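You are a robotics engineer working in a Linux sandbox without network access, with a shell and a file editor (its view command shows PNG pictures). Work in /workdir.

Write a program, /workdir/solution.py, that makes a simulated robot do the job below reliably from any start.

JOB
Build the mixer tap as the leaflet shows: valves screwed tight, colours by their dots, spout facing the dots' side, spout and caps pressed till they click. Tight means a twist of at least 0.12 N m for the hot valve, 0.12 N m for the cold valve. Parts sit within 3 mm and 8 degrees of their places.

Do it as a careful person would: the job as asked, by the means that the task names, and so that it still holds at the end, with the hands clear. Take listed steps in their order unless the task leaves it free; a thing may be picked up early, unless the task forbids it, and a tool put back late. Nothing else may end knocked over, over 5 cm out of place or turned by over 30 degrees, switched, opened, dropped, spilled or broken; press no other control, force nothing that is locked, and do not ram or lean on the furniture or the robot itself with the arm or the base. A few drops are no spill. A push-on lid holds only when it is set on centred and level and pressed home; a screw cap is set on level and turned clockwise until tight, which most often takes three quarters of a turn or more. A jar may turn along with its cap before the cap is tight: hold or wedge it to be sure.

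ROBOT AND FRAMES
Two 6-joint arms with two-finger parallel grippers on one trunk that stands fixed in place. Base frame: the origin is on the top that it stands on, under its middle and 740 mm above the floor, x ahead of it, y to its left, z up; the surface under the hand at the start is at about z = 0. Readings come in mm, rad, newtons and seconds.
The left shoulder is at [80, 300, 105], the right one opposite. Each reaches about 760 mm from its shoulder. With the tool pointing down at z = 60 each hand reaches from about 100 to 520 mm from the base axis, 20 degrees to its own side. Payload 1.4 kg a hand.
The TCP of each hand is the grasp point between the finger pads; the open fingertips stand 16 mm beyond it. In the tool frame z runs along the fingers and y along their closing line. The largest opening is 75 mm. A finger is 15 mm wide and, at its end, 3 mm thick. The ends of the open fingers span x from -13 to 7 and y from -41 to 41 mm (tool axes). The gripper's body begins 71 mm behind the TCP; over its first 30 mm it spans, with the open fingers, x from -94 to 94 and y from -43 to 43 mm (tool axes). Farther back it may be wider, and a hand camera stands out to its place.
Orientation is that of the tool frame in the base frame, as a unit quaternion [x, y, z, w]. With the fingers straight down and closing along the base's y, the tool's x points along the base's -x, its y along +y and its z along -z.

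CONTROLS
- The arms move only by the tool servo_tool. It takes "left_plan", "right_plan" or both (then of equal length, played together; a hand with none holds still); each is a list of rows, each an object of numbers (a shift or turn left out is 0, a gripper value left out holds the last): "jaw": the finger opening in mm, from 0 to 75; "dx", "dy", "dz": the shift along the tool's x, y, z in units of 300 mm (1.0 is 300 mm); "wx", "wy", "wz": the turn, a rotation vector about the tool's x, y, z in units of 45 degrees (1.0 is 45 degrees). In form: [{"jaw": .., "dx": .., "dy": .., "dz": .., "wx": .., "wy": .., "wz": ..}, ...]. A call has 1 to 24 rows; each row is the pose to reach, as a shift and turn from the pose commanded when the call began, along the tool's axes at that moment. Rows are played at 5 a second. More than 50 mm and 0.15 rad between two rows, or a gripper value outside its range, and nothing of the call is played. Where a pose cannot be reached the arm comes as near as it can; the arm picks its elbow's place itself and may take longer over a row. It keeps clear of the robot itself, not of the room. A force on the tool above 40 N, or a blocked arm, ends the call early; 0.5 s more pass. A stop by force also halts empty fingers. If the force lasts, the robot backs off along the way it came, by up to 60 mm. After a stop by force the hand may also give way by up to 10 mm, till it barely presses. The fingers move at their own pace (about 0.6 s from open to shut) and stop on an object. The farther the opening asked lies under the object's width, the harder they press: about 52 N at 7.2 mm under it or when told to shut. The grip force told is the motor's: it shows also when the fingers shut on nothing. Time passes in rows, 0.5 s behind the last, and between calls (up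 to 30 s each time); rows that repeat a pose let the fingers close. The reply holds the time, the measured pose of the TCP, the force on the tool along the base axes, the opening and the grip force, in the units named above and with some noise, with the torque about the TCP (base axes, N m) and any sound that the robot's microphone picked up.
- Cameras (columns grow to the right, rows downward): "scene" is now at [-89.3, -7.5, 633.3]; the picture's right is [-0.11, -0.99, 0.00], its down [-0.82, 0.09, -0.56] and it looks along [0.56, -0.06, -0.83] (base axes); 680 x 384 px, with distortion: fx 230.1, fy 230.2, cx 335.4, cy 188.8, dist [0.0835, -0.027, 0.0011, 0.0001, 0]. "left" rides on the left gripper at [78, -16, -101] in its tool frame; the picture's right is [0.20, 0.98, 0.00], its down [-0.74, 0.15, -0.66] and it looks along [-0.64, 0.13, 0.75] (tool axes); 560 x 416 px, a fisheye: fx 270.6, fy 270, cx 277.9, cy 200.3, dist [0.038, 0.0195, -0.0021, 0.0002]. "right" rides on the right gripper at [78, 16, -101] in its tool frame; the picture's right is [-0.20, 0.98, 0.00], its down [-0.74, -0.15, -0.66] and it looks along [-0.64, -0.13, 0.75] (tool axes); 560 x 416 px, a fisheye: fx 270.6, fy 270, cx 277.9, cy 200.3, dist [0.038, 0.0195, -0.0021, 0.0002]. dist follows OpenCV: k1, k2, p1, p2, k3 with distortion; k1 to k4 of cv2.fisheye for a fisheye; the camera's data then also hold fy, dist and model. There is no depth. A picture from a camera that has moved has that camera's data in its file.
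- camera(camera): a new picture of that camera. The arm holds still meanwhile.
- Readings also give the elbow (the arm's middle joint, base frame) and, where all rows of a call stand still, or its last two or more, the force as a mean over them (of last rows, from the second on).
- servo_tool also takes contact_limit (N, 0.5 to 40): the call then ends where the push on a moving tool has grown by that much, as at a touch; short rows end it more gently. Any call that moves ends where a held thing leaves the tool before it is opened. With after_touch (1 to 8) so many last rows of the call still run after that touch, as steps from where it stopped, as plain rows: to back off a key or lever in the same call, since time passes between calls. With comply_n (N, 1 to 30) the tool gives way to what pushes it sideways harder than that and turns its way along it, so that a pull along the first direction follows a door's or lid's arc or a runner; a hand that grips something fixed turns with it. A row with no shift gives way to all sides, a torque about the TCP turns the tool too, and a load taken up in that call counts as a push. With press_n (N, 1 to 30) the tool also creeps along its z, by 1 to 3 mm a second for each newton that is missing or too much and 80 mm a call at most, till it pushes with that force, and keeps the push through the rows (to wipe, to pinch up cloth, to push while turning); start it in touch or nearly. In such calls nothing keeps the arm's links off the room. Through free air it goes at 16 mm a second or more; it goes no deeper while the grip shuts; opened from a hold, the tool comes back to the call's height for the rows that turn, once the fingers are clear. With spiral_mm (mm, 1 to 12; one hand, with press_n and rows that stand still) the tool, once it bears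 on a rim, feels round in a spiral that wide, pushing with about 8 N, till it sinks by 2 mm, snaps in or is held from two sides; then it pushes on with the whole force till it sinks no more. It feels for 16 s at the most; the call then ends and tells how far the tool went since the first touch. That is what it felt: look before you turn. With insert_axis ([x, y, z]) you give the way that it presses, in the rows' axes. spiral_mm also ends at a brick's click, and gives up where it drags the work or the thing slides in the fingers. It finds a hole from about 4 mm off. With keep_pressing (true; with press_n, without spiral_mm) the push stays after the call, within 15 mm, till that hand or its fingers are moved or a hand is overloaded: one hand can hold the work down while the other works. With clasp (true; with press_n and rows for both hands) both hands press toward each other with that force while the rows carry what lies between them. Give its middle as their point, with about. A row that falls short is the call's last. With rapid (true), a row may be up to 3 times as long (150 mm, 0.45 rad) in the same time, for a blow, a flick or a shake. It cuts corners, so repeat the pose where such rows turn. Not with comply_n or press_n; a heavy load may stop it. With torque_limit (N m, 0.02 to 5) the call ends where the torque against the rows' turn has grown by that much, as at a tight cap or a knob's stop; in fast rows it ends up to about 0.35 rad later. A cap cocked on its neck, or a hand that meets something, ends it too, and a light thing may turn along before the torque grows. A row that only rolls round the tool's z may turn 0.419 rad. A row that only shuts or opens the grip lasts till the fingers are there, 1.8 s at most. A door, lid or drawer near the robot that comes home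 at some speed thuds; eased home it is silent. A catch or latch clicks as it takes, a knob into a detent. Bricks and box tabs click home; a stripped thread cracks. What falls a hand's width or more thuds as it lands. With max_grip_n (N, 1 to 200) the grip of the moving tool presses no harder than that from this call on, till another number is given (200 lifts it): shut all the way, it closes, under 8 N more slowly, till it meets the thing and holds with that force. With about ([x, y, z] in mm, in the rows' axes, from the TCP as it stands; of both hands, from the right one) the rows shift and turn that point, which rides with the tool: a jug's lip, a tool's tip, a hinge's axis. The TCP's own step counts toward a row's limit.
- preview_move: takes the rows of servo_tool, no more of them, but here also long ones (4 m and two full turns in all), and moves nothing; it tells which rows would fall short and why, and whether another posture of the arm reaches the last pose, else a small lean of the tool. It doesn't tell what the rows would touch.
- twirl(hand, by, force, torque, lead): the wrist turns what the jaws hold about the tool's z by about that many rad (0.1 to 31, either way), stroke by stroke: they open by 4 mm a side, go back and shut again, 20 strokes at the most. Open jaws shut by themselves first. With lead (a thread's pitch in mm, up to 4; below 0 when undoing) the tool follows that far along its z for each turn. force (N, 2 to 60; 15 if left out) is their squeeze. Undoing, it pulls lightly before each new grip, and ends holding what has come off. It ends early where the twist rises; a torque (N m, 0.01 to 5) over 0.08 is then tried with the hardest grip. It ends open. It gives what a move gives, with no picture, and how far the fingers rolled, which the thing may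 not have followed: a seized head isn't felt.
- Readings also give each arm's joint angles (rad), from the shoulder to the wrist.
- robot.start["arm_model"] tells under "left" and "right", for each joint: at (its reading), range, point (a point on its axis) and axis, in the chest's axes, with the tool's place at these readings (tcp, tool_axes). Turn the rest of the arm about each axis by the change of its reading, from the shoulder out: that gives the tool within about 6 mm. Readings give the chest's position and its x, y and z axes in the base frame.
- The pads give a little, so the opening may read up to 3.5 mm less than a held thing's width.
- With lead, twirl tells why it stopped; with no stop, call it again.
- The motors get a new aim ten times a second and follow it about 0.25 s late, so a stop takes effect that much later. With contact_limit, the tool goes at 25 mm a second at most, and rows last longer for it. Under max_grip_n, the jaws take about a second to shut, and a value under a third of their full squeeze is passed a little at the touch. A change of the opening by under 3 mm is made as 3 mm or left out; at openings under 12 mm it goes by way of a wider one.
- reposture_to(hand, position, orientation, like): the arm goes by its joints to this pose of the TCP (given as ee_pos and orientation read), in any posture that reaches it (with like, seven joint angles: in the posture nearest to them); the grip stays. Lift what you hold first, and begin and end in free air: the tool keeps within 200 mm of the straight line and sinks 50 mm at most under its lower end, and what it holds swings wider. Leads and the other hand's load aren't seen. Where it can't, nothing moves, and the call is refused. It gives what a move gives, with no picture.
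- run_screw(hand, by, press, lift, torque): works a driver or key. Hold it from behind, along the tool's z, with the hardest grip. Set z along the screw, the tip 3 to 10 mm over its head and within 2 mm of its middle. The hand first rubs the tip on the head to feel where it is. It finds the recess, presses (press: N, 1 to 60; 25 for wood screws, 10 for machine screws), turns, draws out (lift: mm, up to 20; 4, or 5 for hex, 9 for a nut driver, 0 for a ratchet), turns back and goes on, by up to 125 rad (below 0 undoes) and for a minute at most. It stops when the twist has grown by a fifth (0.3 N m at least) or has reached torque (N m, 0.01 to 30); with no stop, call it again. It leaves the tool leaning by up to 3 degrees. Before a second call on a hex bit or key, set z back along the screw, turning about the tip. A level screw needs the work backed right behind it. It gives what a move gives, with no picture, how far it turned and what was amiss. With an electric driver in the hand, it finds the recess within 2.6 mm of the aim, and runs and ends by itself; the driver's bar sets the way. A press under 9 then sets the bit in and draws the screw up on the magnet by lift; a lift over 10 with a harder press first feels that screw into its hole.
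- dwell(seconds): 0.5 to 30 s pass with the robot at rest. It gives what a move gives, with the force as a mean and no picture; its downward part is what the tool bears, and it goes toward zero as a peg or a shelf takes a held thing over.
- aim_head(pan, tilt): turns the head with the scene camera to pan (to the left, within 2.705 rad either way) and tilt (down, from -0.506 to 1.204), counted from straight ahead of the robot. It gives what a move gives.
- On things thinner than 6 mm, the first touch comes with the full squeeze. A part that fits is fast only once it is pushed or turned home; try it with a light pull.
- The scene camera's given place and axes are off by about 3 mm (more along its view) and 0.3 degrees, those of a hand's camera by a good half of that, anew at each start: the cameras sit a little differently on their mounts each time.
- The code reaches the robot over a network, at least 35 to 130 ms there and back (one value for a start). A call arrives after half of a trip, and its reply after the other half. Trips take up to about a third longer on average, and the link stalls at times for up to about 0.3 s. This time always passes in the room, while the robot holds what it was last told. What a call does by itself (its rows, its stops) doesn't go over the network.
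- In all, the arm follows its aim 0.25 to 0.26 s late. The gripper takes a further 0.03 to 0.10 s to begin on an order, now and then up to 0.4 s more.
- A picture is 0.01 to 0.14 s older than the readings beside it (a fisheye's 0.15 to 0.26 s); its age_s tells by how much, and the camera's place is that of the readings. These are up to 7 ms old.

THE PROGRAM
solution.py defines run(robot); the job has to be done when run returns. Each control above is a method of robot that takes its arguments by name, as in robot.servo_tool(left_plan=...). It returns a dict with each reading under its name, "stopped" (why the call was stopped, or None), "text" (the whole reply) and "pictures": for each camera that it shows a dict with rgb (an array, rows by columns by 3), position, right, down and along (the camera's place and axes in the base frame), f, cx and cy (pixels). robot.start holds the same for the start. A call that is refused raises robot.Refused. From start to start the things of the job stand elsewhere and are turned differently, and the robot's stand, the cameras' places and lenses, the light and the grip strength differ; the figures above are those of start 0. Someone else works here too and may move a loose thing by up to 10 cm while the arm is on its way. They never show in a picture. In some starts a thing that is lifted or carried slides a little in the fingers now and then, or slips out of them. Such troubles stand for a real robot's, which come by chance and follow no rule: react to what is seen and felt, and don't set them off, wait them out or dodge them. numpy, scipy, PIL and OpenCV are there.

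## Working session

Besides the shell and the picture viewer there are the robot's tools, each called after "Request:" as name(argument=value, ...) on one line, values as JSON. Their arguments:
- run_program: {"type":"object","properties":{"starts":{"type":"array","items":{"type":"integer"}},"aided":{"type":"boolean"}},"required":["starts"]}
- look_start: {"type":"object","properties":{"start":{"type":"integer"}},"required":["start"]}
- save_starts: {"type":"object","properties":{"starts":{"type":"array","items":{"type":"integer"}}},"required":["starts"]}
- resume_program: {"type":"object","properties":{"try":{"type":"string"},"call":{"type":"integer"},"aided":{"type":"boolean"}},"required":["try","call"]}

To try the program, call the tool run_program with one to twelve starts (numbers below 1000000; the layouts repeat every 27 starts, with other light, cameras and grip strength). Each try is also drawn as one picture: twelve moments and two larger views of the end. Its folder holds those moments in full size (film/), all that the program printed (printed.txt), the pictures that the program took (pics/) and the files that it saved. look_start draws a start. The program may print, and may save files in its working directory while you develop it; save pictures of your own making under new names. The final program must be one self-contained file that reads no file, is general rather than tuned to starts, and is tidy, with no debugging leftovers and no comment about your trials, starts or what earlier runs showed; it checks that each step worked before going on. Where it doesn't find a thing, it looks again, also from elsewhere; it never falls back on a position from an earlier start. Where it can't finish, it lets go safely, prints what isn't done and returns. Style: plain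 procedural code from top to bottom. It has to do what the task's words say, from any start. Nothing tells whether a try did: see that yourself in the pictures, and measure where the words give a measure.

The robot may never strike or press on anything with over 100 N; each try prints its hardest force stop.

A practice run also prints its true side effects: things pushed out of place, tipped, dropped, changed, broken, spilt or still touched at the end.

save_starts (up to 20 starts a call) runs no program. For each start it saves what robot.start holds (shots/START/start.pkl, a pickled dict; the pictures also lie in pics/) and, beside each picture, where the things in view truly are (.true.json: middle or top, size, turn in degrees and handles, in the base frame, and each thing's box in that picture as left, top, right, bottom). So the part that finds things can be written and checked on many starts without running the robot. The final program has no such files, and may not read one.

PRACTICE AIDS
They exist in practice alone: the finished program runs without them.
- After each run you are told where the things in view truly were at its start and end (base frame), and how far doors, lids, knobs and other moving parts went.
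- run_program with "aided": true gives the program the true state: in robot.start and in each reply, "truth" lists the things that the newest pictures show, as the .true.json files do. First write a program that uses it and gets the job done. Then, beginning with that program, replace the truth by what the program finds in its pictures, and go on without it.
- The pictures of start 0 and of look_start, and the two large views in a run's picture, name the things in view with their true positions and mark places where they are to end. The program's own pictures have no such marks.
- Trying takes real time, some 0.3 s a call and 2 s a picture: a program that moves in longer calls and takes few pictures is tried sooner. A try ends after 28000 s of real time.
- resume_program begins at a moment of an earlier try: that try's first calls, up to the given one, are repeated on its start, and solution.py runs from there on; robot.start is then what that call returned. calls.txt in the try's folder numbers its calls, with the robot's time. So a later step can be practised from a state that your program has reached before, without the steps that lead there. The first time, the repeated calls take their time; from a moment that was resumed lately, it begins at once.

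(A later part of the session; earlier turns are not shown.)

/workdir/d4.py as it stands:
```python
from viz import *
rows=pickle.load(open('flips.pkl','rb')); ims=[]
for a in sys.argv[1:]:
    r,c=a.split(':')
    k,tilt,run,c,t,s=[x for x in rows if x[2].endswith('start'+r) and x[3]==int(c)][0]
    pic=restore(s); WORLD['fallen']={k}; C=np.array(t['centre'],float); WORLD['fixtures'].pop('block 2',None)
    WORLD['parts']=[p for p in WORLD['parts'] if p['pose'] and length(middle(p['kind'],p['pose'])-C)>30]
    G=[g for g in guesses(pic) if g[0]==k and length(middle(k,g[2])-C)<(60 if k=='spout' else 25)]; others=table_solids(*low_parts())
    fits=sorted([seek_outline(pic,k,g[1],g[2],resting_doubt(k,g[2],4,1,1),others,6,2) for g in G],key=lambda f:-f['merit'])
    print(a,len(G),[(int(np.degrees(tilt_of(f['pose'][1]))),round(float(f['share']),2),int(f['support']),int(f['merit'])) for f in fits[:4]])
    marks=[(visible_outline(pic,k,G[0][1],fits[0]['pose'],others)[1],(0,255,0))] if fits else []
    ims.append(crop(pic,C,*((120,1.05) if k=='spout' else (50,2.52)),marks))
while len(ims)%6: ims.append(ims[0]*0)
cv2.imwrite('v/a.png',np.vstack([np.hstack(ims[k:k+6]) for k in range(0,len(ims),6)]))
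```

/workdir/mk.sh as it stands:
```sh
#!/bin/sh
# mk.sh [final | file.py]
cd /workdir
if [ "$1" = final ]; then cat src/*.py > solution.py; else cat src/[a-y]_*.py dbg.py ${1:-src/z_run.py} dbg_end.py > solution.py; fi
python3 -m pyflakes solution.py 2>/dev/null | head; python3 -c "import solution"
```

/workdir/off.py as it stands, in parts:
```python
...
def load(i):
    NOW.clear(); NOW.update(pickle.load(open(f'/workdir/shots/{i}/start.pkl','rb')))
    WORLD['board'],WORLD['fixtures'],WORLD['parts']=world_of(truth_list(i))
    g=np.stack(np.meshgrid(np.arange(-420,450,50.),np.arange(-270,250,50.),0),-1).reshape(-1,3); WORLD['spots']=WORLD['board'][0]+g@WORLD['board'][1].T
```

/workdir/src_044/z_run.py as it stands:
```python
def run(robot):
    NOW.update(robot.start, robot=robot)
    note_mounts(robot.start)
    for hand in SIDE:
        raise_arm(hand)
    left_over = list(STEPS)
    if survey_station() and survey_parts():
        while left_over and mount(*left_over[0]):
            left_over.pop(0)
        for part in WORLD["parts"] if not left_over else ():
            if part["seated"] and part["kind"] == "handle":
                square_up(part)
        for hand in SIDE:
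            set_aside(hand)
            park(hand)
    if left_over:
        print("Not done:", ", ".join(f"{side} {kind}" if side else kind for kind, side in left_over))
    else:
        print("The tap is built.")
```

```bash
cd /workdir; cat src/g_outline.py; cat viz.py
```

```text
# ------------------------------------------------------------------ outlines

# An outline is a table of rows: point, tangent, outward direction, and the kind of step the picture shows there.
PLAIN, WARM, RED, BLUE, DARK = range(5)
COLOUR = {"hot": RED, "cold": BLUE, None: PLAIN}
# The share of an outline that has to lie on edges, and the distance over the error across and along a view.
LEAST_SHARE = {"valve": 0.36, "cover": 0.38, "handle": 0.45, "cap": 0.6, "spout": 0.36, "block": 0.5, "stand": 0.45}
SHARPNESS = np.array([700.0, 700.0, 100.0])
# Profiles of the round parts: pairs of height and radius, from the foot up.
PROFILES = {
    "foot": [(0, 0), (0, 7.4), (1.8, 8.75)],
    "seal": [(2, 8.9), (5.2, 8.9)],
    "thread": [(5.5, 8.75), (18.5, 8.75)],
    "nut": [(19, 8.75), (19, 12.5), (21, 12.5), (34, 11.8), (34, 6.5)],
    "collar": [(34.5, 6.5), (45.8, 6.5), (45.8, 3)],
    "stem": [(46.5, 3), (68.5, 3), (70, 2), (70, 0)],
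    "cover": [(0, 0), (0, 18.3), (16, 18.3), (22, 15.5), (26, 9.5), (26, 6.8)],
    "hub": [(0, 0), (0, 11), (17, 11), (17, 4.2)],
    "spoke": [(13, 3.6), (23, 5), (27, 4.8), (28.5, 3.5), (28.5, 0)],
    "cap": [(0, 0), (0, 9.3), (9.8, 9.3), (12.3, 5), (12.3, 0)],
    "spigot": [(0, 0), (0, 10), (17.5, 10)],
    "bulb": [(18, 10), (18, 15.9), (27, 15.9), (34.5, 9)],
    "outlet": [(77, 0), (77, 10.8), (94, 10.8), (94, 9)],
}


def outline(P, tangent, outward, kind):
    return np.column_stack([P, np.broadcast_to(tangent, P.shape), np.broadcast_to(outward, P.shape), np.full(len(P), kind)])


def straight(a, b, outward, kind, gap):
    count = max(1, int(length(b - a) / gap + 0.5))
    return outline(a + (np.arange(count)[:, None] + 0.5) / count * (b - a), unit(b - a), outward, kind)


def ring(centre, radius, kind, gap=2.5):
    outward = circle(1, 0, max(10, int(2 * np.pi * radius / gap)))
    return outline(centre + radius * outward, np.cross(UP, outward), outward, kind)


def border(eye, z, radius, way, kind):
    """Where a colour ends round a cylinder, upward or downward, on the side that faces the eye."""
    rows = ring(z * UP, radius, kind, 1.6)
    rows = rows[(unit(eye - rows[:, :3]) * rows[:, 6:9]).sum(1) > 0.25]
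    rows[:, 6:9] = way * UP
    return rows


def box_outline(eye, centre, half, kind):
    rows, axis = [], np.eye(3)
    for i, j, k in ((0, 1, 2), (1, 2, 0), (2, 0, 1)):
        for a, b in ((1, 1), (1, -1), (-1, 1), (-1, -1)):
            if (a * (eye - centre)[i] > half[i]) != (b * (eye - centre)[j] > half[j]):
                middle = centre + a * half[i] * axis[i] + b * half[j] * axis[j]
                rows.append(straight(middle - half[k] * axis[k], middle + half[k] * axis[k], a * axis[i] + b * axis[j], kind, 5))
    return np.vstack(rows)


def lathe(eye, profile, kind, pose=(np.zeros(3), np.eye(3)), gap=1.6):
    """The contour of a round body as seen from the eye."""
    eye = (eye - pose[0]) @ pose[1]
    profile, rows = np.array(profile, float), [np.zeros((0, 10))]
    normals = unit(np.diff(profile, axis=0) * [1, -1])
    for (z, r), (z2, r2), (out, up) in zip(profile, profile[1:], normals):
        cosine = (r * out - up * (eye[2] - z)) / (out * np.hypot(*eye[:2]) + 1e-9)
        for angle in np.arctan2(eye[1], eye[0]) + np.arccos([cosine] if abs(cosine) < 1 else []) * np.array([[1], [-1]]):
            for way in rot(2, angle)[:, :, 0]:
                rows.append(straight(r * way + z * UP, r2 * way + z2 * UP, out * way + up * UP, kind, gap))
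    for (z, r), below, above in zip(profile[1:], normals, normals[1:]):
        edge = ring(z * UP, r, kind, gap)
        faces = [normal[0] * edge[:, 6:9] + normal[1] * UP for normal in (below, above)]
        facing = [((eye - edge[:, :3]) * face).sum(1) > 0 for face in faces]
        edge[:, 6:9] = faces[0] + faces[1]
        rows.append(edge[(facing[0] != facing[1]) & (below[0] * above[1] > below[1] * above[0])])
    rows = np.vstack(rows)
    return np.c_[pose[0] + rows[:, :3] @ pose[1].T, rows[:, 3:6] @ pose[1].T, rows[:, 6:9] @ pose[1].T, rows[:, 9]]


def outline_of(kind, side, eye):
    """What a thing shows of its edges, in its own frame, to an eye given in that frame."""
    if kind == "board":
        rows = [box_outline(eye, 7.5 * UP, [134.5, 54.4, 7.5], WARM)]
        rows += [ring(np.array([x, -40.8, 15]), 9.85, colour) for x, colour in ((-75, RED), (75, BLUE))]
        rows += [ring(screw, 3.85, PLAIN) for screw in patch([-122.2, 122.2], [-42, 42], 15.5)]
        rows += [ring(np.array([x, 0, SOCKET_TOP]), r, PLAIN, 3.5) for x in SOCKET_X.values() for r in (19.05, 9.7 if x else 10.5)]
    elif kind == "block":
        rows = [box_outline(eye, 13 * UP, [75, 30, 13], WARM)] + [ring(np.array([x, 0, 26]), 10.5, DARK) for x in BLOCK_HOLES]
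    elif kind == "stand":
        rows = [box_outline(eye, centre, half, WARM) for centre, half, _, _ in SOLIDS["stand"][:2]]
        rows += [lathe(eye, [(8, 8), (80, 8)], WARM, (SPOUT_ARC[-1] * FLAT, np.eye(3)), 4)]
    elif kind == "valve":
        rows = [lathe(eye, PROFILES[name], WARM) for name in ("foot", "thread", "nut", "stem")]
        rows += [lathe(eye, PROFILES[name], COLOUR[side]) for name in ("seal", "collar")]
        rows += [border(eye, z, r, way, COLOUR[side]) for z, r, way in ((2, 8.9, -1), (5.2, 8.9, 1), (34, 6.5, -1))]
    elif kind == "handle":
        rows = [lathe(eye, PROFILES["spoke"], PLAIN, (8.5 * UP, rot(2, a) @ rot(1, np.pi / 2))) for a in YAWS[::6]]
        rows += [lathe(eye, PROFILES["hub"], PLAIN), ring(17 * UP, 4.2, DARK, 1.6)]
    elif kind == "spout":
        line = np.vstack([SPOUT_LINE[:1], SPOUT_ARC, SPOUT_LINE[-1:] + 18 * UP])
        rows = [lathe(eye, [(0, 9), (length(b - a), 9)], PLAIN, (a, turn_onto(UP, b - a)), 3) for a, b in zip(line, line[1:])]
        rows += [lathe(eye, PROFILES["spigot"], WARM, gap=1.2), lathe(eye, PROFILES["bulb"], PLAIN)]
        rows += [lathe(eye, PROFILES["outlet"], PLAIN, (SPOUT_ARC[-1] * FLAT, np.eye(3)))]
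    elif kind == "cover":
        rows = [lathe(eye, PROFILES["cover"], PLAIN)]
        rows += [ring(26 * UP, 6.8, DARK, 0.8)] if eye[2] > 26 else [ring(0 * UP, 14.2, PLAIN)] if eye[2] < 0 else []
    else:
        rows = [lathe(eye, PROFILES["cap"], COLOUR[side], gap=1.2)]
    return np.vstack(rows)


def edge_response(picture, uv, normal, kind, width=0.6):
    """The strength of the step across each outline point, where it is of the kind expected."""
    inner, outer = (sample(picture["image"], uv + sign * width * normal, cv2.INTER_CUBIC) for sign in (-1, 1))
    step = length(inner - outer)
    a, b = uv - (width + 1.4) * normal, uv + (width + 1.4) * normal
    warm, red = (sample(picture[name], a) - sample(picture[name], b) for name in ("warm", "red"))
    gate = np.select([kind == WARM, kind == RED, kind == BLUE, kind == DARK],
                     [warm / 0.08, red / 0.1, -warm / 0.1, (outer - inner).sum(-1) / (step + 1e-6)], 1.0)
    return step * np.clip(gate, 0, 1) * usable(picture, a) * usable(picture, b)


def visible_outline(picture, kind, side, pose, others):
    """Points, pixels, outward normals in the picture and kinds of those outline points that the camera can see."""
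    rows = outline_of(kind, side, (picture["eye"] - pose[0]) @ pose[1])
    P = pose[0] + rows[:, :3] @ pose[1].T
    uv = project(picture, P)
    along, outward = (project(picture, P + 0.05 * rows[:, i:i + 3] @ pose[1].T) - uv for i in (3, 6))
    normal = unit(along[:, ::-1] * [-1, 1])
    normal *= np.where((normal * outward).sum(1) < 0, -1, 1)[:, None]
    seen = usable(picture, uv + 2 * normal) & usable(picture, uv - 2 * normal) & (length(along) > 0.01)
    core = [(c, np.maximum(half - 0.5, 0), R, max(r - 1.6, 0)) for c, half, R, r in moved(SOLIDS[kind], pose)]
    seen[seen] = ~hidden(picture["eye"], P[seen], core + others + picture["solids"])
    return P[seen], uv[seen], normal[seen], rows[seen, 9]


def nudged(pose, change):
    return pose[0] + change[:3], turn(change[3:]) @ pose[1]


def carried(cov, arm):
    """A covariance of shifts and turns about one point, told about a point this far from it."""
    spread = np.block([[np.eye(3), -np.cross(np.eye(3), arm)], [np.zeros((3, 3)), np.eye(3)]])
    return spread @ cov @ spread.T


def doubt(pose, pivot, shifts, turns, axes=np.eye(3)):
    """Covariance of a pose that may be shifted along, and turned about, axes through a pivot. Turns in degrees."""
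    spread = np.kron(np.eye(2), axes) * np.r_[np.broadcast_to(shifts, 3), np.radians(np.broadcast_to(turns, 3))]
    return carried(spread @ spread.T, pose[0] - pivot)


def fit_outline(picture, kind, side, pose, cov, others, change=np.zeros(6), reaches=(6, 4, 2.5, 1.5, 1.5)):
    """Moves a pose, as far as its covariance allows, till the thing's outline lies on the picture's edges."""
    prior = np.linalg.inv(cov)
    for reach in reaches:
        now = nudged(pose, change)
        P, uv, normal, kinds = visible_outline(picture, kind, side, now, others)
        if len(P) < 8:
            return dict(pose=pose, support=0, share=0, strain=0, merit=-99)
        steps, i = np.arange(-reach - 0.5, reach + 0.6, 0.25), np.arange(len(P))
        response = edge_response(picture, uv[:, None] + steps[:, None] * normal[:, None], normal[:, None], kinds[:, None])
        inner = response[:, 1:-1]
        peaks = inner * ((inner >= response[:, :-2]) & (inner > response[:, 2:]))
        j = (np.sqrt(peaks) * np.exp(-0.5 * (steps[1:-1] / reach) ** 2)).argmax(1)
        a, b, c = response[i, j], response[i, j + 1], response[i, j + 2]
        offset = steps[j + 1] + 0.125 * np.clip((a - c) / np.minimum(a - 2 * b + c, -1e-9), -1, 1)
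        weight = ramp(peaks[i, j], 0.04, 0.19)
        slope = np.stack([((project(picture, P + 0.05 * e) - uv) * normal).sum(1) / 0.05 for e in np.eye(3)], 1)
        J = np.c_[slope, np.cross(P - now[0], slope)]
        step, scale = np.zeros(6), max(0.5, reach / 3.5)
        for _ in range(6):
            w = 0.25 * weight / (1 + ((offset - J @ step) / scale) ** 2) ** 1.5 / scale ** 2
            info = J.T @ (J * w[:, None])
            step = np.linalg.solve(info + prior, J.T @ (w * offset) - prior @ change)
        change = np.r_[change[:3] + step[:3], turn_vector(turn(step[3:]) @ turn(change[3:]))]
    support, strain = (weight * np.exp(-0.5 * ((offset - J @ step) / 0.7) ** 2)).sum(), change @ prior @ change
    return dict(pose=nudged(pose, change), change=change, info=info, cov=np.linalg.inv(info + prior), support=support,
                share=support / len(P), strain=strain, merit=support - 0.35 * len(P) - strain / 2)


def seek_outline(picture, kind, side, pose, cov, others, reach, count=3):
    """Fits an outline from the few shifts in the picture, up to reach pixels, at which it lies best on edges."""
    P, uv, normal, kinds = visible_outline(picture, kind, side, pose, others)
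    if len(P) < 8:
        return fit_outline(picture, kind, side, pose, cov, others)
    P, uv, normal, kinds = (values[::len(P) // 130 + 1] for values in (P, uv, normal, kinds))
    shifts = np.stack(np.meshgrid(*[np.arange(-reach, reach + 0.1, 2.0)] * 2), -1)
    response = np.minimum(edge_response(picture, uv + shifts[:, :, None], normal, kinds, 1.5), 0.5)
    score = (response @ np.where(kinds == PLAIN, 0.4, 1)).astype(np.float32)
    peaks = score >= cv2.dilate(score, np.ones((5, 5)))
    slope = np.stack([(project(picture, P + 0.05 * e) - uv) / 0.05 for e in np.eye(3)], -1)
    J = np.concatenate([slope, np.cross((P - pose[0])[:, None], slope)], -1).mean(0)
    gain = cov @ J.T @ np.linalg.inv(J @ cov @ J.T + np.eye(2))
    fits = [fit_outline(picture, kind, side, pose, cov, others, gain @ shift)
            for shift in shifts[peaks][np.argsort(-score[peaks])[:count]]]
    return max(fits, key=lambda fit: fit["merit"])


def refine(picture, kind, side, pose, cov, blur, others, reach):
    """A pose and its covariance, bettered by a picture whose own errors have the covariance blur. None if it doesn't show."""
    way = pose[0] - picture["eye"]
    blur = blur + doubt(pose, pose[0], length(way) / SHARPNESS, 0.3, turn_onto(UP, way))
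    fit = seek_outline(picture, kind, side, pose, cov + blur, others, reach)
    if fit["share"] < LEAST_SHARE[kind] or fit["support"] < 8 or fit["strain"] > 16:
        return None
    gain = cov @ np.linalg.inv(cov + blur)
    return dict(fit, pose=nudged(pose, gain @ fit["change"]), cov=cov - gain @ (cov + blur - fit["cov"]) @ gain.T)


from off import *
from mont import mont
def shots(run):
    out=[]
    with open(f'/workdir/runs/{run}/shots.pkl','rb') as f:
        while True:
            try: s=pickle.load(f)
            except EOFError: return out
            if isinstance(s,list): return s
            out.append(s)
def at(S,call): return min(S,key=lambda s:abs(s['call']-call))
def restore(s):
    NOW.clear(); NOW.update(s['now'])
    for h in SIDE: ARM[h].update(s['arm'][h])
    WORLD.update(s['world'])
    d=dict(s['data'])
    if 'rgb' not in d: d['rgb']=cv2.imdecode(d['jpg'],1)
    return develop(s['camera'],d)
def all_truth(S):
    return list({(t['name'],tuple(t['centre'])):t for s in S for t in s['now'].get('truth',[])}.values())
def crop(pic,centre,half=40,scale=5,marks=(),gain=1.0):
    u,v=project(pic,centre); k=scale
    M=np.array([[k,0,-k*(u-half)],[0,k,-k*(v-half)]],float)
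    im=cv2.warpAffine(np.clip(pic['rgb'][...,::-1]*gain,0,255).astype(np.uint8),M,(int(2*half*k),int(2*half*k)),flags=cv2.INTER_CUBIC)
    for uv,col in marks:
        for p in uv: cv2.circle(im,(int(round((M[0,0]*p[0]+M[0,2])*4)),int(round((M[1,1]*p[1]+M[1,2])*4))),4,col,-1,cv2.LINE_AA,2)
    return im
```

```bash
cd /workdir; python3 - <<'E'
import pickle
rows=pickle.load(open('flips.pkl','rb'))
print(' '.join('%s:%d(%s%d)'%(r[2][9:],r[3],r[0],r[1]) for r in rows))
E
```

```text
14:96(spout93) 14:99(spout93) 14:102(spout93) 14:105(spout93) 14:129(cover180) 14:131(cover180) 14:133(cover180) 14:135(cover180) 14:155(cover180) 15:108(spout93) 15:110(spout93) 15:113(spout93) 15:115(spout93) 15:140(cover90) 15:142(cover90) 15:144(cover90) 15:178(cover90) 15:180(cover90) 15:182(cover90) 15:204(cover90) 15:206(cover90) 15:208(cover90) 17:93(spout89) 17:95(spout89) 17:97(spout89) 17:99(spout89) 17:121(cover180) 17:124(cover180) 17:126(cover180) 17:128(cover180) 17:150(cover180) 17:152(cover180) 17:155(cover180) 17:157(cover180) 17:242(spout89) 17:244(spout89) 17:246(spout89) 17:248(spout89) 17:272(cover180) 17:272(cap90) 17:274(cover180) 17:274(cap90) 17:276(cover180) 17:276(cap90) 17:278(cover180) 17:278(cap90) 5:177(spout93) 5:179(spout93) 5:181(spout93) 5:183(spout93) 5:208(cover180) 5:211(cover180) 5:213(cover180) 5:215(cover180) 5:263(cover180) 5:265(cover180) 5:267(cover180) 5:270(cover180) 7:88(spout93) 7:90(spout93) 7:94(spout93) 7:97(spout93) 7:126(spout93) 7:128(spout93) 7:130(spout93) 7:152(handle180) 7:155(handle180) 7:158(handle180) 7:161(handle180) 7:187(handle180) 7:189(handle180) 7:191(handle180) 7:193(handle180) 9:139(spout93) 9:141(spout93) 9:143(spout93) 9:145(spout93)
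```

```bash
cd /workdir; cat src/c_plan.py
```

```text
# ------------------------------------------------------------------ choosing grasps

PAD = np.array([-3.0, 0.0, 7.0])
BACK_OFF = 45.0
YAWS = np.radians(np.arange(-180, 180, 15.0))
# How far a part is lifted when picked, and where its foot hovers before it goes in.
LIFT = {"valve": 32.0, "cover": 20.0, "handle": 20.0, "cap": 20.0, "spout": 30.0}
ENTRY_Z = {"valve": SOCKET_TOP, "cover": STEM_TOP, "handle": STEM_TOP, "cap": STEM_TOP, "spout": SOCKET_TOP}
HOVER = 7.0
# The hand sinks by this much while it presses the spout home.
SINK = 20.0
PAST = {"valve": 55.0, "cover": 80.0, "handle": 92.0, "cap": 109.8, "spout": 56.0}
LYING = np.radians(8)
# A part is dragged with the fingertips set on its top: so far along its axis, and so far above that.
CROWN = {"valve": (27.5, 11.5), "cover": (26, 0), "handle": (17, 0), "cap": (12.5, 0)}
SYMMETRY = {"valve": YAWS, "cover": YAWS, "cap": YAWS, "handle": YAWS[::6], "spout": np.zeros(1)}


def working_hands():
    return [hand for hand in SIDE if ARM[hand]["calibrated"]]


def rate(hand, poses, jaw, solids, load=None, on_table=False, slack=0.02):
    """A score for each tool pose from the room in its joints and around it; far below zero where it won't do."""
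    q, room = joints_for(hand, poses)
    score = np.full(room.shape, -99.0)
    reached = room > 0.012
    for barred in ARM[hand]["barred"]:
        reached &= length((q - barred) * LEVERS) > 45
    if reached.any():
        gap = clearance(hand, q[reached], jaw, solids, load, slack, on_table).min(1)
        merit = 1.5 * np.sqrt(np.minimum(room[reached], 0.25) / 0.25) + 1.5 * np.sqrt(np.clip(gap / 10, 0, 1))
        score[reached] = np.where(gap > 1.0, merit - 3, -99)
    return score


def backed(poses, distance):
    return poses[0] - distance * poses[1][..., 2], poses[1]


def some(poses, index):
    return poses[0][index], poses[1][index]


def around(points, axes, floor, pad=PAD, rise=False):
    """Tool poses that have these points between the pads, drawn back or else raised till the fingertips clear the floor."""
    p = points - (axes @ pad[..., None])[..., 0]
    lowest = p[..., 2] + np.minimum(-11 * axes[..., 2, 0], 5 * axes[..., 2, 0]) + 16 * axes[..., 2, 2]
    way = UP if rise else -axes[..., 2] / np.maximum(-axes[..., 2:, 2], 0.3)
    return p + np.maximum(floor - lowest, 0)[..., None] * way, axes


def family(yaws, z, lean, width, jaw, merit, skew=0, roll=0, pad=PAD):
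    """Grasps that differ in their turn about the part's axis. They bring the point at height z on it to pad."""
    return np.array([(yaw, *np.radians([lean, skew, roll]), z, width, jaw, merit, *pad) for yaw in yaws])


def rough_valve_grasps():
    """Grasps that serve only to shift a lying valve: skewed ones turn it as the fingers shut, others pinch it lengthwise."""
    across = [family(YAWS, z, sign * lean, width, jaw + abs(skew) / 3, -abs(lean - 100) / 100 - abs(skew) / 30 - cost, skew)
              for z, width, jaw, cost in ((27.5, 24, 42, 0), (27.5, 24, 32, 0.5), (9, 18, 32, 0.6), (9, 18, 25, 0.8), (56, 8, 24, 1))
              for lean in (55, 75, 98, 120, 135, 143) for sign in (-1, 1) for skew in (-45, -25, 0, 25, 45)]
    lengthwise = [family(np.radians(np.arange(0, 360, 3)), z, 90 + lean, z, z + 16, -cost, 0, sign * (90 + roll),
                         (x + out * np.cos(way), sign * z / 2, deep + out * np.sin(way)))
                  for z, out, cost in ((46, 5.5, 0.7), (34, 7.5, 1.0)) for sign in (-1, 1)
                  for x, deep, way, lean, roll in ((5, 11, 0, 0, 12), (4.5, 15.5, 0.8, 8, 8), (4.5, 15.5, 0.8, 16, 0),
                                                   (4.5, 15.5, 0.8, 0, 16), (4.5, 15.5, 0.8, 16, 16), (0, 16, 1.57, 12, 0))]
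    return across + lengthwise


def grasp_families(kind):
    leans = (-25, -15, 0, 10, 20, 30, 38, 44, 47, 50, 53)
    if kind == "valve":
        return [family(YAWS, 27.5, lean, 24, jaw, -min(abs(lean), 60) / 100 - cost) for jaw, cost in ((42, 0), (33, 0.5))
                for lean in (*range(-75, -50, 3), *range(-45, 61, 15), *range(66, 80, 3))]
    if kind == "handle":
        return [family(YAWS[first::6], 8.5, lean, width, jaw, -abs(lean - 20) / 50 - cost)
                for first, width, jaw, cost in ((0, 57, 75, 0), (3, 30, 48, 1.2)) for lean in leans]
    if kind == "spout":
        return [family([yaw], z, lean, 18, 44, -z / 80 - abs(abs(lean) - 60) / 60)
                for z in (48, 65, 85) for yaw in YAWS for lean in (-90, -75, -60, -45, 30, 45, 60, 75, 90)]
    z, width = (6, 37) if kind == "cover" else (4, 19)
    return [family(YAWS, z + high, lean, width, width + spare, -min(abs(lean - 20), 45) / 50 - high / 8 - (spare < 18) / 2)
            for lean in (*leans, 130, 138) for spare in (18, 10) for high in (0, 8 if kind == "cover" else 3)]


def picks(hand, part, pose, solids, rough=False):
    """The best way to take the part at this pose, for each family of grasps that has one."""
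    kind, upright = part["kind"], is_upright(pose)
    rough = rough and kind == "valve" and not upright
    families = rough_valve_grasps() if rough else grasp_families(kind)
    member, table = np.repeat(np.arange(len(families)), [len(rows) for rows in families]), np.vstack(families)
    yaw, lean, skew, roll, z, width, jaw, merit = table[:, :8].T
    points, gripped = pose[0] + z[:, None] * pose[1][:, 2], rot(2, skew) @ pose[1]
    axes = gripped @ tool_axes(yaw, lean) @ rot(2, roll)
    tools = around(points, axes, pose[0][2] + (22 if kind == "valve" else 2.5) if upright else 2.0, table[:, 8:], kind != "valve")
    askew = np.abs(axes[:, 2, 1]) * (roll == 0)
    score = np.where((axes[:, 2, 2] < 0.02) & (askew < (0.55 if rough else 0.3)), merit - 2 * askew, -99)
    lift, back = LIFT[kind] if upright else 18.0, 30.0 if rough else BACK_OFF
    score[joints_for(hand, shifted(tools, lift * UP))[1] < 0.012] = -99
    solids = solids + moved(SOLIDS[kind], pose)
    for size in set(jaw):
        for distance, share in ((0, 0.6), (back, 0.2), (18, 0.2), (9, 0), (0.7 * back, 0)):
            k = np.nonzero((score > -50) & (jaw == size))[0]
            rating = rate(hand, backed(some(tools, k), distance), size, solids, on_table=True)
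            score[k] += np.where(rating < -50, -99, rating * share)
    found = []
    for i in set(member[score > -50]):
        k = np.argmax(np.where(member == i, score, -999))
        spin = rot(2, yaw[k] if kind in ("cover", "cap") else 0)
        in_hand = chain(inverse(some(tools, k)), (points[k] - z[k] * gripped[k, :, 2], gripped[k] @ spin))
        found.append(dict(hand=hand, tool=some(tools, k), in_hand=in_hand, width=width[k], jaw=jaw[k],
                          lift=lift, back=back, score=score[k], ease=score[k]))
    return sorted(found, key=lambda pick: -pick["score"])


def rate_places(hand, kind, in_hand, width, poses, rise, solids, on_table=False):
    """Scores for setting a held part down at these poses from the height rise, and for letting go there."""
    tools = chain(poses, inverse(in_hand))
    score = rate(hand, shifted(tools, rise * UP), width, solids, load_balls(kind, in_hand))
    for way, share in ((tools, 0.7), (backed(tools, 25), 0.1)):
        k = score > -50
        rating = rate(hand, some(way, k), width + 12, solids, on_table=on_table)
        score[k] += np.where(rating < -50, -99, rating * share)
    return score


def seat_poses(kind, side):
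    """All poses of a part at its place on the board. A valve first rests on top of its thread."""
    turns = SYMMETRY[kind]
    return chain(WORLD["board"], (np.tile([SOCKET_X[side], 0, SEAT_Z[kind] + 5 * (kind == "valve")], (len(turns), 1)), rot(2, turns)))


def best_seat(hand, kind, side, in_hand, width, solids):
    seats = seat_poses(kind, side)
    score = rate_places(hand, kind, in_hand, width, seats, ENTRY_Z[kind] + HOVER + 3 - seats[0][0, 2], solids)
    if kind == "spout":
        score += np.maximum(rate(hand, shifted(chain(seats, inverse(in_hand)), -SINK * UP), width, solids), -3.5) / 2 + 0.4
    return score.max(), some(seats, score.argmax())


def direct_plan(part, pose, side):
    """The best pick, with either hand, from which the part can go straight to its seat."""
    best = None
    for hand in working_hands():
        solids = obstacles(hand, part, other=PARK)
        for pick in picks(hand, part, pose, solids):
            if best and pick["score"] < best["score"]:
                break
            score, seat = best_seat(hand, part["kind"], side, pick["in_hand"], pick["width"], solids)
            if score > -50 and (not best or score + pick["score"] > best["score"]):
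                best = dict(pick, score=score + pick["score"], seat=seat)
    return best


def spot_poses(kind, pose):
    """A part, now at rest at this pose, set on every bare spot of the table at every turn."""
    gaps = np.min([solid_distance(shape, WORLD["spots"] + 10 * UP) for shape in table_solids() + POST], 0)
    spots, axes = WORLD["spots"][gaps > (110 if kind == "spout" else 50)], pose[1]
    rests = [] if kind == "spout" else [(np.zeros(3), rot(2, yaw_of(axes)))]
    if kind == "valve":
        level = tool_axes(np.arctan2(*axes[1::-1, 2]), 0)[:, 0] * -np.cos(LYING) - UP * np.sin(LYING)
        rests = [(11.7 * UP - 30 * level, turn_onto(axes[:, 2], level) @ axes)]
    elif kind == "spout" or kind in ON_SIDE and not is_upright(pose):
        rests += [on_side(kind, np.zeros(3), 0, way) for way in (-1, 1)]
    feet, turns = (np.concatenate(values) for values in zip(*[chain((0, rot(2, YAWS)), rest) for rest in rests]))
    return (spots[:, None] + feet).reshape(-1, 3), np.tile(turns, (len(spots), 1, 1))


def detour_plan(part, side):
    """A pick and a bare spot of the table from which the part can then go straight to its seat."""
    kind, foot = part["kind"], part["pose"][0]
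    poses = spot_poses(kind, part["pose"])
    turned = poses[1]
    handy = {}
    for hand in SIDE:
        lying = turned[:, 2, 2] < 0.5
        heading, lean = np.where(lying[:, None], -turned[:, :, 2], poses[0] - arm_foot(hand)), np.radians(20 + 25 * lying)
        room = joints_for(hand, (poses[0] + 15 * UP, tool_axes(np.arctan2(heading[:, 1], heading[:, 0]), lean)))[1]
        handy[hand] = np.clip(room, 0, 0.25) * 4
    options = []
    for hand in working_hands():
        solids = obstacles(hand, part, other=PARK)
        for pick in picks(hand, part, part["pose"], solids, rough=True)[:6:2]:
            k = np.nonzero(np.maximum(*handy.values()) > 0.3)[0]
            score = pick["score"] + rate_places(hand, kind, pick["in_hand"], pick["width"], some(poses, k), 30, solids, True)
            score -= length(poses[0][k] - foot) / 600
            options += [(value, i, pick) for value, i in zip(score, k) if value > -50]
    best = None
    for hand in SIDE:
        options.sort(key=lambda option: -option[0] - handy[hand][option[1]] - RANDOM.random())
        for value, i, pick in options[:30]:
            onward = direct_plan(part, some(poses, i), side)
            if onward and (not best or value + onward["score"] > best["score"]):
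                best = dict(pick, score=value + onward["score"], spot=some(poses, i))
    return best


def tip_poses(hand, part, point, count):
    """Tool poses that set the shut fingertips down on a point on or beside a part, and their scores."""
    solids, way = obstacles(hand, part, other=PARK), point - arm_foot(hand)
    lean = RANDOM.uniform(0, 1.2, count)
    R = tool_axes(np.arctan2(way[1], way[0]) + RANDOM.normal(0, 0.5, count), lean) @ rot(2, RANDOM.uniform(-2.3, 2.3, count))
    corners = patch([-10, 4], [-1.5, 1.5], 16) @ R.transpose(0, 2, 1)
    weights = np.exp(-corners[..., 2:] / 1.5)
    tools = point - (corners * weights).sum(1) / weights.sum(1), R
    score = rate(hand, shifted(tools, -2 * UP * (point[2] > 5)), 0, solids, on_table=True) - lean
    for rise, share in ((4, 0), (12, 0), (26, 0.3)):
        k = np.nonzero(score > -50)[0]
        rating = rate(hand, shifted(some(tools, k), rise * UP), 0, solids + moved(SOLIDS[part["kind"]], part["pose"]))
        score[k] += np.where(rating < -50, -99, rating * share)
    best = np.argsort(-score - RANDOM.random(count))[:min(25, (score > -50).sum())]
    return some(tools, best), score[best]


def drag_shifts(part):
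    """Shifts along which a part can slide over the table, and how much handier each would leave it."""
    balls, shifts = load_balls(part["kind"], part["pose"]), np.vstack([circle(r, 0, 24) for r in (20, 45, 80, 120)])
    P = balls[:, :3] + np.linspace(0, 1, 13)[:, None, None, None] * shifts[:, None]
    solids = table_solids(part) + POST + arm_mount("left") + arm_mount("right")
    gap = (np.min([solid_distance(shape, P) for shape in solids], 0) - balls[:, 3]).min(2)
    out = np.min([length(P.mean(2) - arm_foot(hand)) for hand in working_hands()], 0)
    handy = np.minimum(gap, 45) / 20 - np.maximum(out - 430, 0) / 60
    free = (gap >= np.minimum(gap[0] - 0.5, 8)).all(0) & on_table(P[-1].mean(1), 70)
    return shifts[free], (handy[-1] - handy[0])[free]


def is_lying_valve(part):
    return part["kind"] == "valve" and not is_upright(part["pose"])


def drag_plan(part, count=4000):
    """A way to set the fingertips on top of a part and draw it to where it is easier to take."""
    if not (is_lying_valve(part) or part["kind"] in ("cover", "handle", "cap") and is_upright(part["pose"])):
        return None
    (shifts, gains), (along, above), best = drag_shifts(part), CROWN[part["kind"]], None
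    for hand in working_hands() if len(shifts) else ():
        solids = obstacles(hand, part, other=PARK)
        tools, scores = tip_poses(hand, part, part["pose"][0] + along * part["pose"][1][:, 2] + above * UP, count)
        for p, R, score in zip(*tools, scores):
            ends = [rate(hand, (p + t * shifts, np.tile(R, (len(shifts), 1, 1))), 0, solids, slack=0.08) for t in (0.25, 0.5, 0.75, 1)]
            value = score + 2 * gains + 0.3 * np.min(ends, 0)
            k = value.argmax()
            if value[k] > (best["score"] if best else -20):
                way = np.linspace(0, 1, int(length(shifts[k]) / 24) + 2)[:, None] * shifts[k]
                best = dict(hand=hand, tool=(p, R), way=way, end=shifted(part["pose"], shifts[k]), score=value[k], gain=gains[k])
    return best if best and best["gain"] > 0.3 or count > 50000 else drag_plan(part, 5 * count) or best


def swing_plan(part):
    """A way to set the fingertips beside the stem of a lying valve and sweep it round till it is easier to take."""
    if not is_lying_valve(part):
        return None
    (foot, axes), best = part["pose"], None
    pivot, along = (foot + 22 * axes[:, 2]) * FLAT, unit(axes[:, 2] * FLAT)

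    def ease(pose):
        return max([pick["score"] for hand in working_hands()
                    for pick in picks(hand, part, pose, obstacles(hand, part, other=PARK), True)], default=-6)

    now = ease(part["pose"])
    for angle in np.radians([-25, 25, -50, 50, -75, 75, -100, 100]):
        turns = rot(2, angle * np.linspace(0, 1, 6))
        poses = pivot + turns @ (foot - pivot), turns @ axes
        balls = np.array([load_balls("valve", pose) for pose in zip(*poses)])
        gap = (np.min([solid_distance(shape, balls[..., :3]) for shape in table_solids(part)], 0) - balls[..., 3]).min(1)
        gain = ease(some(poses, -1)) - now if gap.min() > min(gap[0], 0) - 3 else 0
        behind = -np.sign(angle) * np.cross(UP, along)
        way = np.vstack([39 * along + 14 * behind, turns[1:] @ (39 * along + 7 * behind)])
        for hand in working_hands() if gain > 0.3 else ():
            (p, R), score = tip_poses(hand, part, pivot + way[0] + 1.5 * UP, 8000)
            for shift in way - way[0] if len(score) else ():
                score += 0.1 * rate(hand, (p + shift, R), 0, obstacles(hand, part, other=PARK), on_table=True)
            value = score + 2 * gain - abs(angle) / 2
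            if len(score) and score.max() > -8 and (not best or value.max() > best["score"]):
                best = dict(hand=hand, tool=some((p, R), score.argmax()), way=way - way[0], end=some(poses, -1), score=value.max(), gain=gain)
    return best
```

```bash
cd /workdir; ./mk.sh; python3 d4.py 14:96 14:102 15:108 15:113 17:93 17:97 17:244 5:177 5:181 7:88 7:128 9:141
```

```text
14:96 18 [(88, 0.53, 97, 31), (88, 0.49, 92, 25), (88, 0.48, 91, 24), (92, 0.43, 83, 14)]
14:102 64 [(93, 0.41, 77, 11), (92, 0.38, 71, 5), (92, 0.37, 63, 2), (96, 0.37, 65, 1)]
15:108 32 [(92, 0.37, 96, 3), (95, 0.32, 85, -9), (95, 0.31, 86, -10), (92, 0.31, 82, -11)]
15:113 11 [(91, 0.48, 99, 25), (92, 0.41, 86, 13), (91, 0.4, 101, 11), (77, 0.3, 77, -13)]
17:93 20 [(93, 0.43, 95, 15), (95, 0.4, 89, 9), (92, 0.39, 86, 8), (94, 0.39, 86, 7)]
17:97 34 [(89, 0.43, 110, 19), (87, 0.41, 109, 16), (89, 0.41, 108, 15), (86, 0.41, 105, 15)]
17:244 0 []
5:177 0 []
5:181 49 [(94, 0.42, 85, 13), (79, 0.39, 77, 7), (92, 0.39, 80, 6), (80, 0.38, 78, 6)]
7:88 0 []
7:128 0 []
9:141 27 [(77, 0.2, 16, -12), (102, 0.24, 36, -17), (121, 0.2, 29, -21), (106, 0.21, 35, -23)]
```

View /workdir/v/a.png

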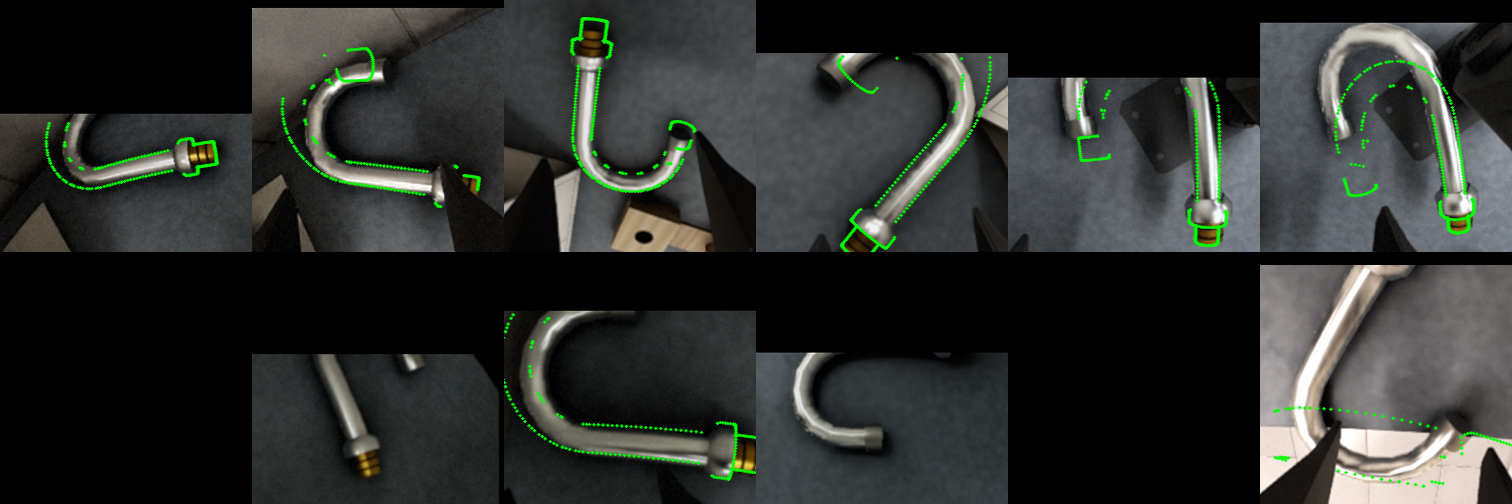

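```bash
cd /workdir; grep -n "def on_side" -B12 -A22 src/*.py | cut -c1-190; grep -n "SPOUT_ARC =\|SPOUT_LINE =" src/*.py; cat src/f_search.py
```

```text
src/b_space.py-15-# The height of a part's middle when it lies on its side, and its tilt then.
src/b_space.py-16-ON_SIDE = {"cover": (18.3, 90), "cap": (9.3, 90), "spout": (12.7, 93)}
src/b_space.py-17-
src/b_space.py-18-
src/b_space.py-19-def middle(kind, pose):
src/b_space.py-20-    return pose[0] + pose[1] @ MIDDLES[kind]
src/b_space.py-21-
src/b_space.py-22-
src/b_space.py-23-def with_middle(kind, point, axes):
src/b_space.py-24-    return point - axes @ MIDDLES[kind], axes
src/b_space.py-25-
src/b_space.py-26-
src/b_space.py:27:def on_side(kind, spot, yaw, way):
src/b_space.py-28-    """The pose of a part that has tipped over one way or the other on a spot of the table."""
src/b_space.py-29-    height, tilt = ON_SIDE[kind]
src/b_space.py-30-    return with_middle(kind, spot + height * UP, rot(2, yaw) @ rot(1, way * np.radians(tilt)))
src/b_space.py-31-
src/b_space.py-32-
src/b_space.py-33-def is_upright(pose):
src/b_space.py-34-    return tilt_of(pose[1]) < 0.5
src/b_space.py-35-
src/b_space.py-36-
src/b_space.py-37-def solid(centre, half, R=np.eye(3), radius=0.0):
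src/b_space.py-38-    """A box, grown by a radius across its z: also an upright cylinder."""
src/b_space.py-39-    return np.asarray(centre, float), np.asarray(half, float), R, float(radius)
src/b_space.py-40-
src/b_space.py-41-
src/b_space.py-42-def rod(a, b, radius):
src/b_space.py-43-    a, b = np.asarray(a, float), np.asarray(b, float)
src/b_space.py-44-    return solid((a + b) / 2, [0, 0, length(b - a) / 2], turn_onto(UP, b - a), radius)
src/b_space.py-45-
src/b_space.py-46-
src/b_space.py-47-def column(low, high, radius, x=0.0, y=0.0):
src/b_space.py-48-    return solid([x, y, (low + high) / 2], [0, 0, (high - low) / 2], radius=radius)
src/b_space.py-49-
src/b_space.py:12:SPOUT_ARC = np.array([[0, 45 * np.cos(a) - 45, 107 + 45 * np.sin(a)] for a in np.linspace(0, np.pi, 19)])
src/b_space.py:13:SPOUT_LINE = np.vstack([[0, 0, 35], SPOUT_ARC[::3], [0, -90, 77]])
# ------------------------------------------------------------------ coarse search by material

def patch(xs, ys, z):
    return np.stack(np.meshgrid(xs, ys, float(z)), -1).reshape(-1, 3)


def circle(radius, z, count, first=0.0):
    a = first + np.linspace(0, 2 * np.pi, count, endpoint=False)
    return np.c_[radius * np.cos(a), radius * np.sin(a), np.full(count, float(z))]


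def frame(half_x, half_y, count):
    return np.vstack([patch(np.linspace(-half_x, half_x, count), [-half_y, half_y], 0),
                      patch([-half_x, half_x], [-half_y / 2, half_y / 2], 0)])


def on_leaflet(xs, heights):
    return np.vstack([patch(xs, [-96.5 + 0.505 * z], z) for z in heights])


# Groups of (material, weight, points) about a thing's middle. A lying valve points its stem along x.
PATTERNS = {
    "board": [("wood", 0.4, np.vstack([patch([-128, -105, -45, -15, 15, 45, 105, 128], [-46], 15),
                                       patch(np.linspace(-128, 128, 6), [47], 15), patch([-126, 126], [-20, 20], 15)])),
              ("table", 0.3, frame(146, 66, 7)), ("red", 0.15, circle(3, 15, 3) + [-75, -41, 0]),
              ("blue", 0.15, circle(3, 15, 3) + [75, -41, 0])],
    "leaflet": [("paper", 0.5, on_leaflet(np.linspace(-202, 202, 11), [6])), ("paper", 0.15, on_leaflet([-204, 204], [50, 110, 170])),
                ("table", 0.25, patch(np.linspace(-200, 200, 9), [-104], 0)), ("table", 0.1, on_leaflet([-219, 219], [6, 30]))],
    "block": [("wood", 0.65, np.vstack([patch([-68, -40, -13, 13, 40, 68], [-23, 23], 26), patch([-66, 0, 66], [0], 26)])),
              ("table", 0.35, frame(89, 44, 5))],
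    "stand": [("wood", 0.3, patch([-28, 0, 28], [-24, 24], 26)), ("wood", 0.2, patch([-14, 14], [-55, -75, -101], 7)),
              ("wood", 0.1, np.array([[0, -90, 26], [0, -90, 50]])), ("table", -0.15, SPOUT_LINE[1:-1:2].round() + 7 * UP),
              ("table", 0.25, np.vstack([patch([-49, 49], [-15, 15], 0), patch([-32, 32], [-65, -100], 0), patch([0], [44, -120], 0)]))],
    "cover": [("dark", 0.45, circle(3.5, 26, 5)), ("dark", -0.25, circle(11, 24, 8)), ("table", -0.15, circle(11, 24, 8)),
              ("table", 0.15, circle(29, 10, 12))],
    "handle": [("metal", 0.6, np.vstack([circle(r, 10, 4) for r in (8, 15, 21, 25)])),
               ("table", 0.3, np.vstack([circle(r, 10, 4, np.pi / 4) for r in (23, 29)])), ("table", 0.1, circle(38, 10, 8))],
}
for side, colour in (("hot", "red"), ("cold", "blue")):
    PATTERNS[side + " cap"] = [(colour, 0.65, circle(4, 10, 5)), ("table", 0.35, circle(19, 6, 8))]
    PATTERNS[side + " valve"] = [
        ("brass", 0.35, np.vstack([patch([-26, -20], [-5, 0, 5], 14), patch([-13, -6], [-8, 0, 8], 13)])),
        (colour, 0.25, patch([4, 8], [-2, 2], 11)), (colour, 0.05, patch([-31], [-3, 3], 16)), ("brass", 0.1, patch([17, 24, 31], [0], 8)),
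        ("brass", -0.25, np.vstack([patch([-27, -8], [-19, 19], 12), patch([8, 24], [-13, 13], 9), patch([-45], [0], 12)]))]
PATTERNS["fallen cover"] = [("paper", 0.6, np.vstack([circle(9, 26, 6), circle(15, 26, 10)])), ("paper", -0.4, circle(28, 22, 12))]
for name, way in (("left spout", -1), ("right spout", 1)):
    PATTERNS[name] = [(material, weight, chain(on_side("spout", 0, 0, way), (points, np.eye(3)))[0] * FLAT + 14 * UP) for material, weight, points in (
        ("paper", 0.5, np.vstack([SPOUT_ARC[::2], [(0, 0, z) for z in range(25, 100, 14)], SPOUT_LINE[-1] + 8 * UP])),
        ("brass", 0.25, np.array([(0, y, z) for y in (-5, 5) for z in (4, 13)])),
        ("paper", -0.25, np.array([(0, y, z) for y in (22, -22, -68, -112) for z in (50, 80, 110)] + [(0, -45, 130), (0, -45, 174)])))]
SEARCH_TURNS = {"board": (360, 4), "handle": (90, 10), "hot valve": (360, 10), "cold valve": (360, 10),
                "left spout": (360, 6), "right spout": (360, 6)}


def cover_solids(picture, solids, grown=3.0):
    """The picture without the areas where these solids show."""
    picture = dict(picture, open=picture["open"].copy())
    for centre, half, R, radius in solids:
        corners = np.vstack([patch([-half[0], half[0]], [-half[1], half[1]], z) for z in (-half[2], half[2])])
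        P = centre + (corners[:, None] + circle(radius, 0, 8)).reshape(-1, 3) @ R.T
        cover_up(picture, np.c_[P, np.full(len(P), grown)])
    return picture


def evidence(pictures, P, material):
    """From 1 where the points show this material to -1 where they don't; about 0 where no picture sees them."""
    total, seen = 0, 0
    for picture in pictures:
        uv = project(picture, P)
        known = usable(picture, uv)
        total, seen = total + known * (2 * sample(picture["stuff"][material], uv) - 1), seen + known
    return np.where(seen > 0, total / np.maximum(seen, 1), 0 if material == "table" else -0.3).astype(np.float32)


def on_table(P, margin):
    if WORLD["edges"] is None:
        return np.ones(P.shape[:-1], bool)
    xy = ((P - WORLD["board"][0]) @ WORLD["board"][1])[..., :2]
    return ((xy > WORLD["edges"][0] + margin) & (xy < WORLD["edges"][1] - margin)).all(-1)


def table_edge(pictures, outward):
    """How far from the board the table's colour ends in one of the board's directions."""
    origin, axes = WORLD["board"]
    distances = np.arange(150, 900, 6.0)
    P = origin + (distances[:, None, None] * outward + np.arange(-330, 450, 10.0)[:, None] * np.abs(outward[[1, 0, 2]])) @ axes.T
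    votes = 0
    for picture in pictures:
        uv = project(picture, P)
        bare = sample(cv2.blur(picture["warm"], (5, 5)), uv) < 0.022
        votes = votes + (usable(picture, uv) * np.where(bare, 1, -1)).sum(1)
    return distances[np.argmax(np.cumsum(votes + 0.01))] + 3


def locate(pictures, name, centre, extent, step, yaws=None, count=1):
    """The best places of a pattern within a square of the table, as pairs of score and pose."""
    pattern = PATTERNS[name]
    yaws = np.radians(np.arange(0, *SEARCH_TURNS.get(name, (1, 1)))) if yaws is None else yaws
    inner = int(extent / step)
    pad = int(max(length(points[:, :2]).max() for _, _, points in pattern) / step) + 2
    ticks = np.arange(-inner - pad, inner + pad + 1) * step
    grid = np.stack(np.meshgrid(centre[0] + ticks, centre[1] + ticks, 0, indexing="ij"), -1)[:, :, 0]
    layers = {(material, z) for material, _, points in pattern for z in points[:, 2]}
    maps = {(material, z): evidence(pictures, grid + z * UP, material) for material, z in layers}
    size = 2 * inner + 1
    best, best_yaw = np.full((size, size), -9, np.float32), np.zeros((size, size))
    for yaw in yaws:
        score = np.zeros((size, size), np.float32)
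        for material, weight, points in pattern:
            cells = np.round((points @ rot(2, yaw).T)[:, :2] / step).astype(int) + pad
            score += weight / len(points) * sum(maps[material, z][i:i + size, j:j + size] for (i, j), z in zip(cells, points[:, 2]))
        best_yaw[score > best] = yaw
        best = np.maximum(best, score)
    best, found = cv2.GaussianBlur(best, (0, 0), 0.7), []
    best[~on_table(grid[pad:-pad, pad:-pad], 10)] = -9
    for _ in range(count):
        i, j = np.unravel_index(best.argmax(), best.shape)
        found.append((float(best[i, j]), (grid[i + pad, j + pad], rot(2, best_yaw[i, j]))))
        cv2.circle(best, (int(j), int(i)), int(20 / step), -9, -1)
    return found
```

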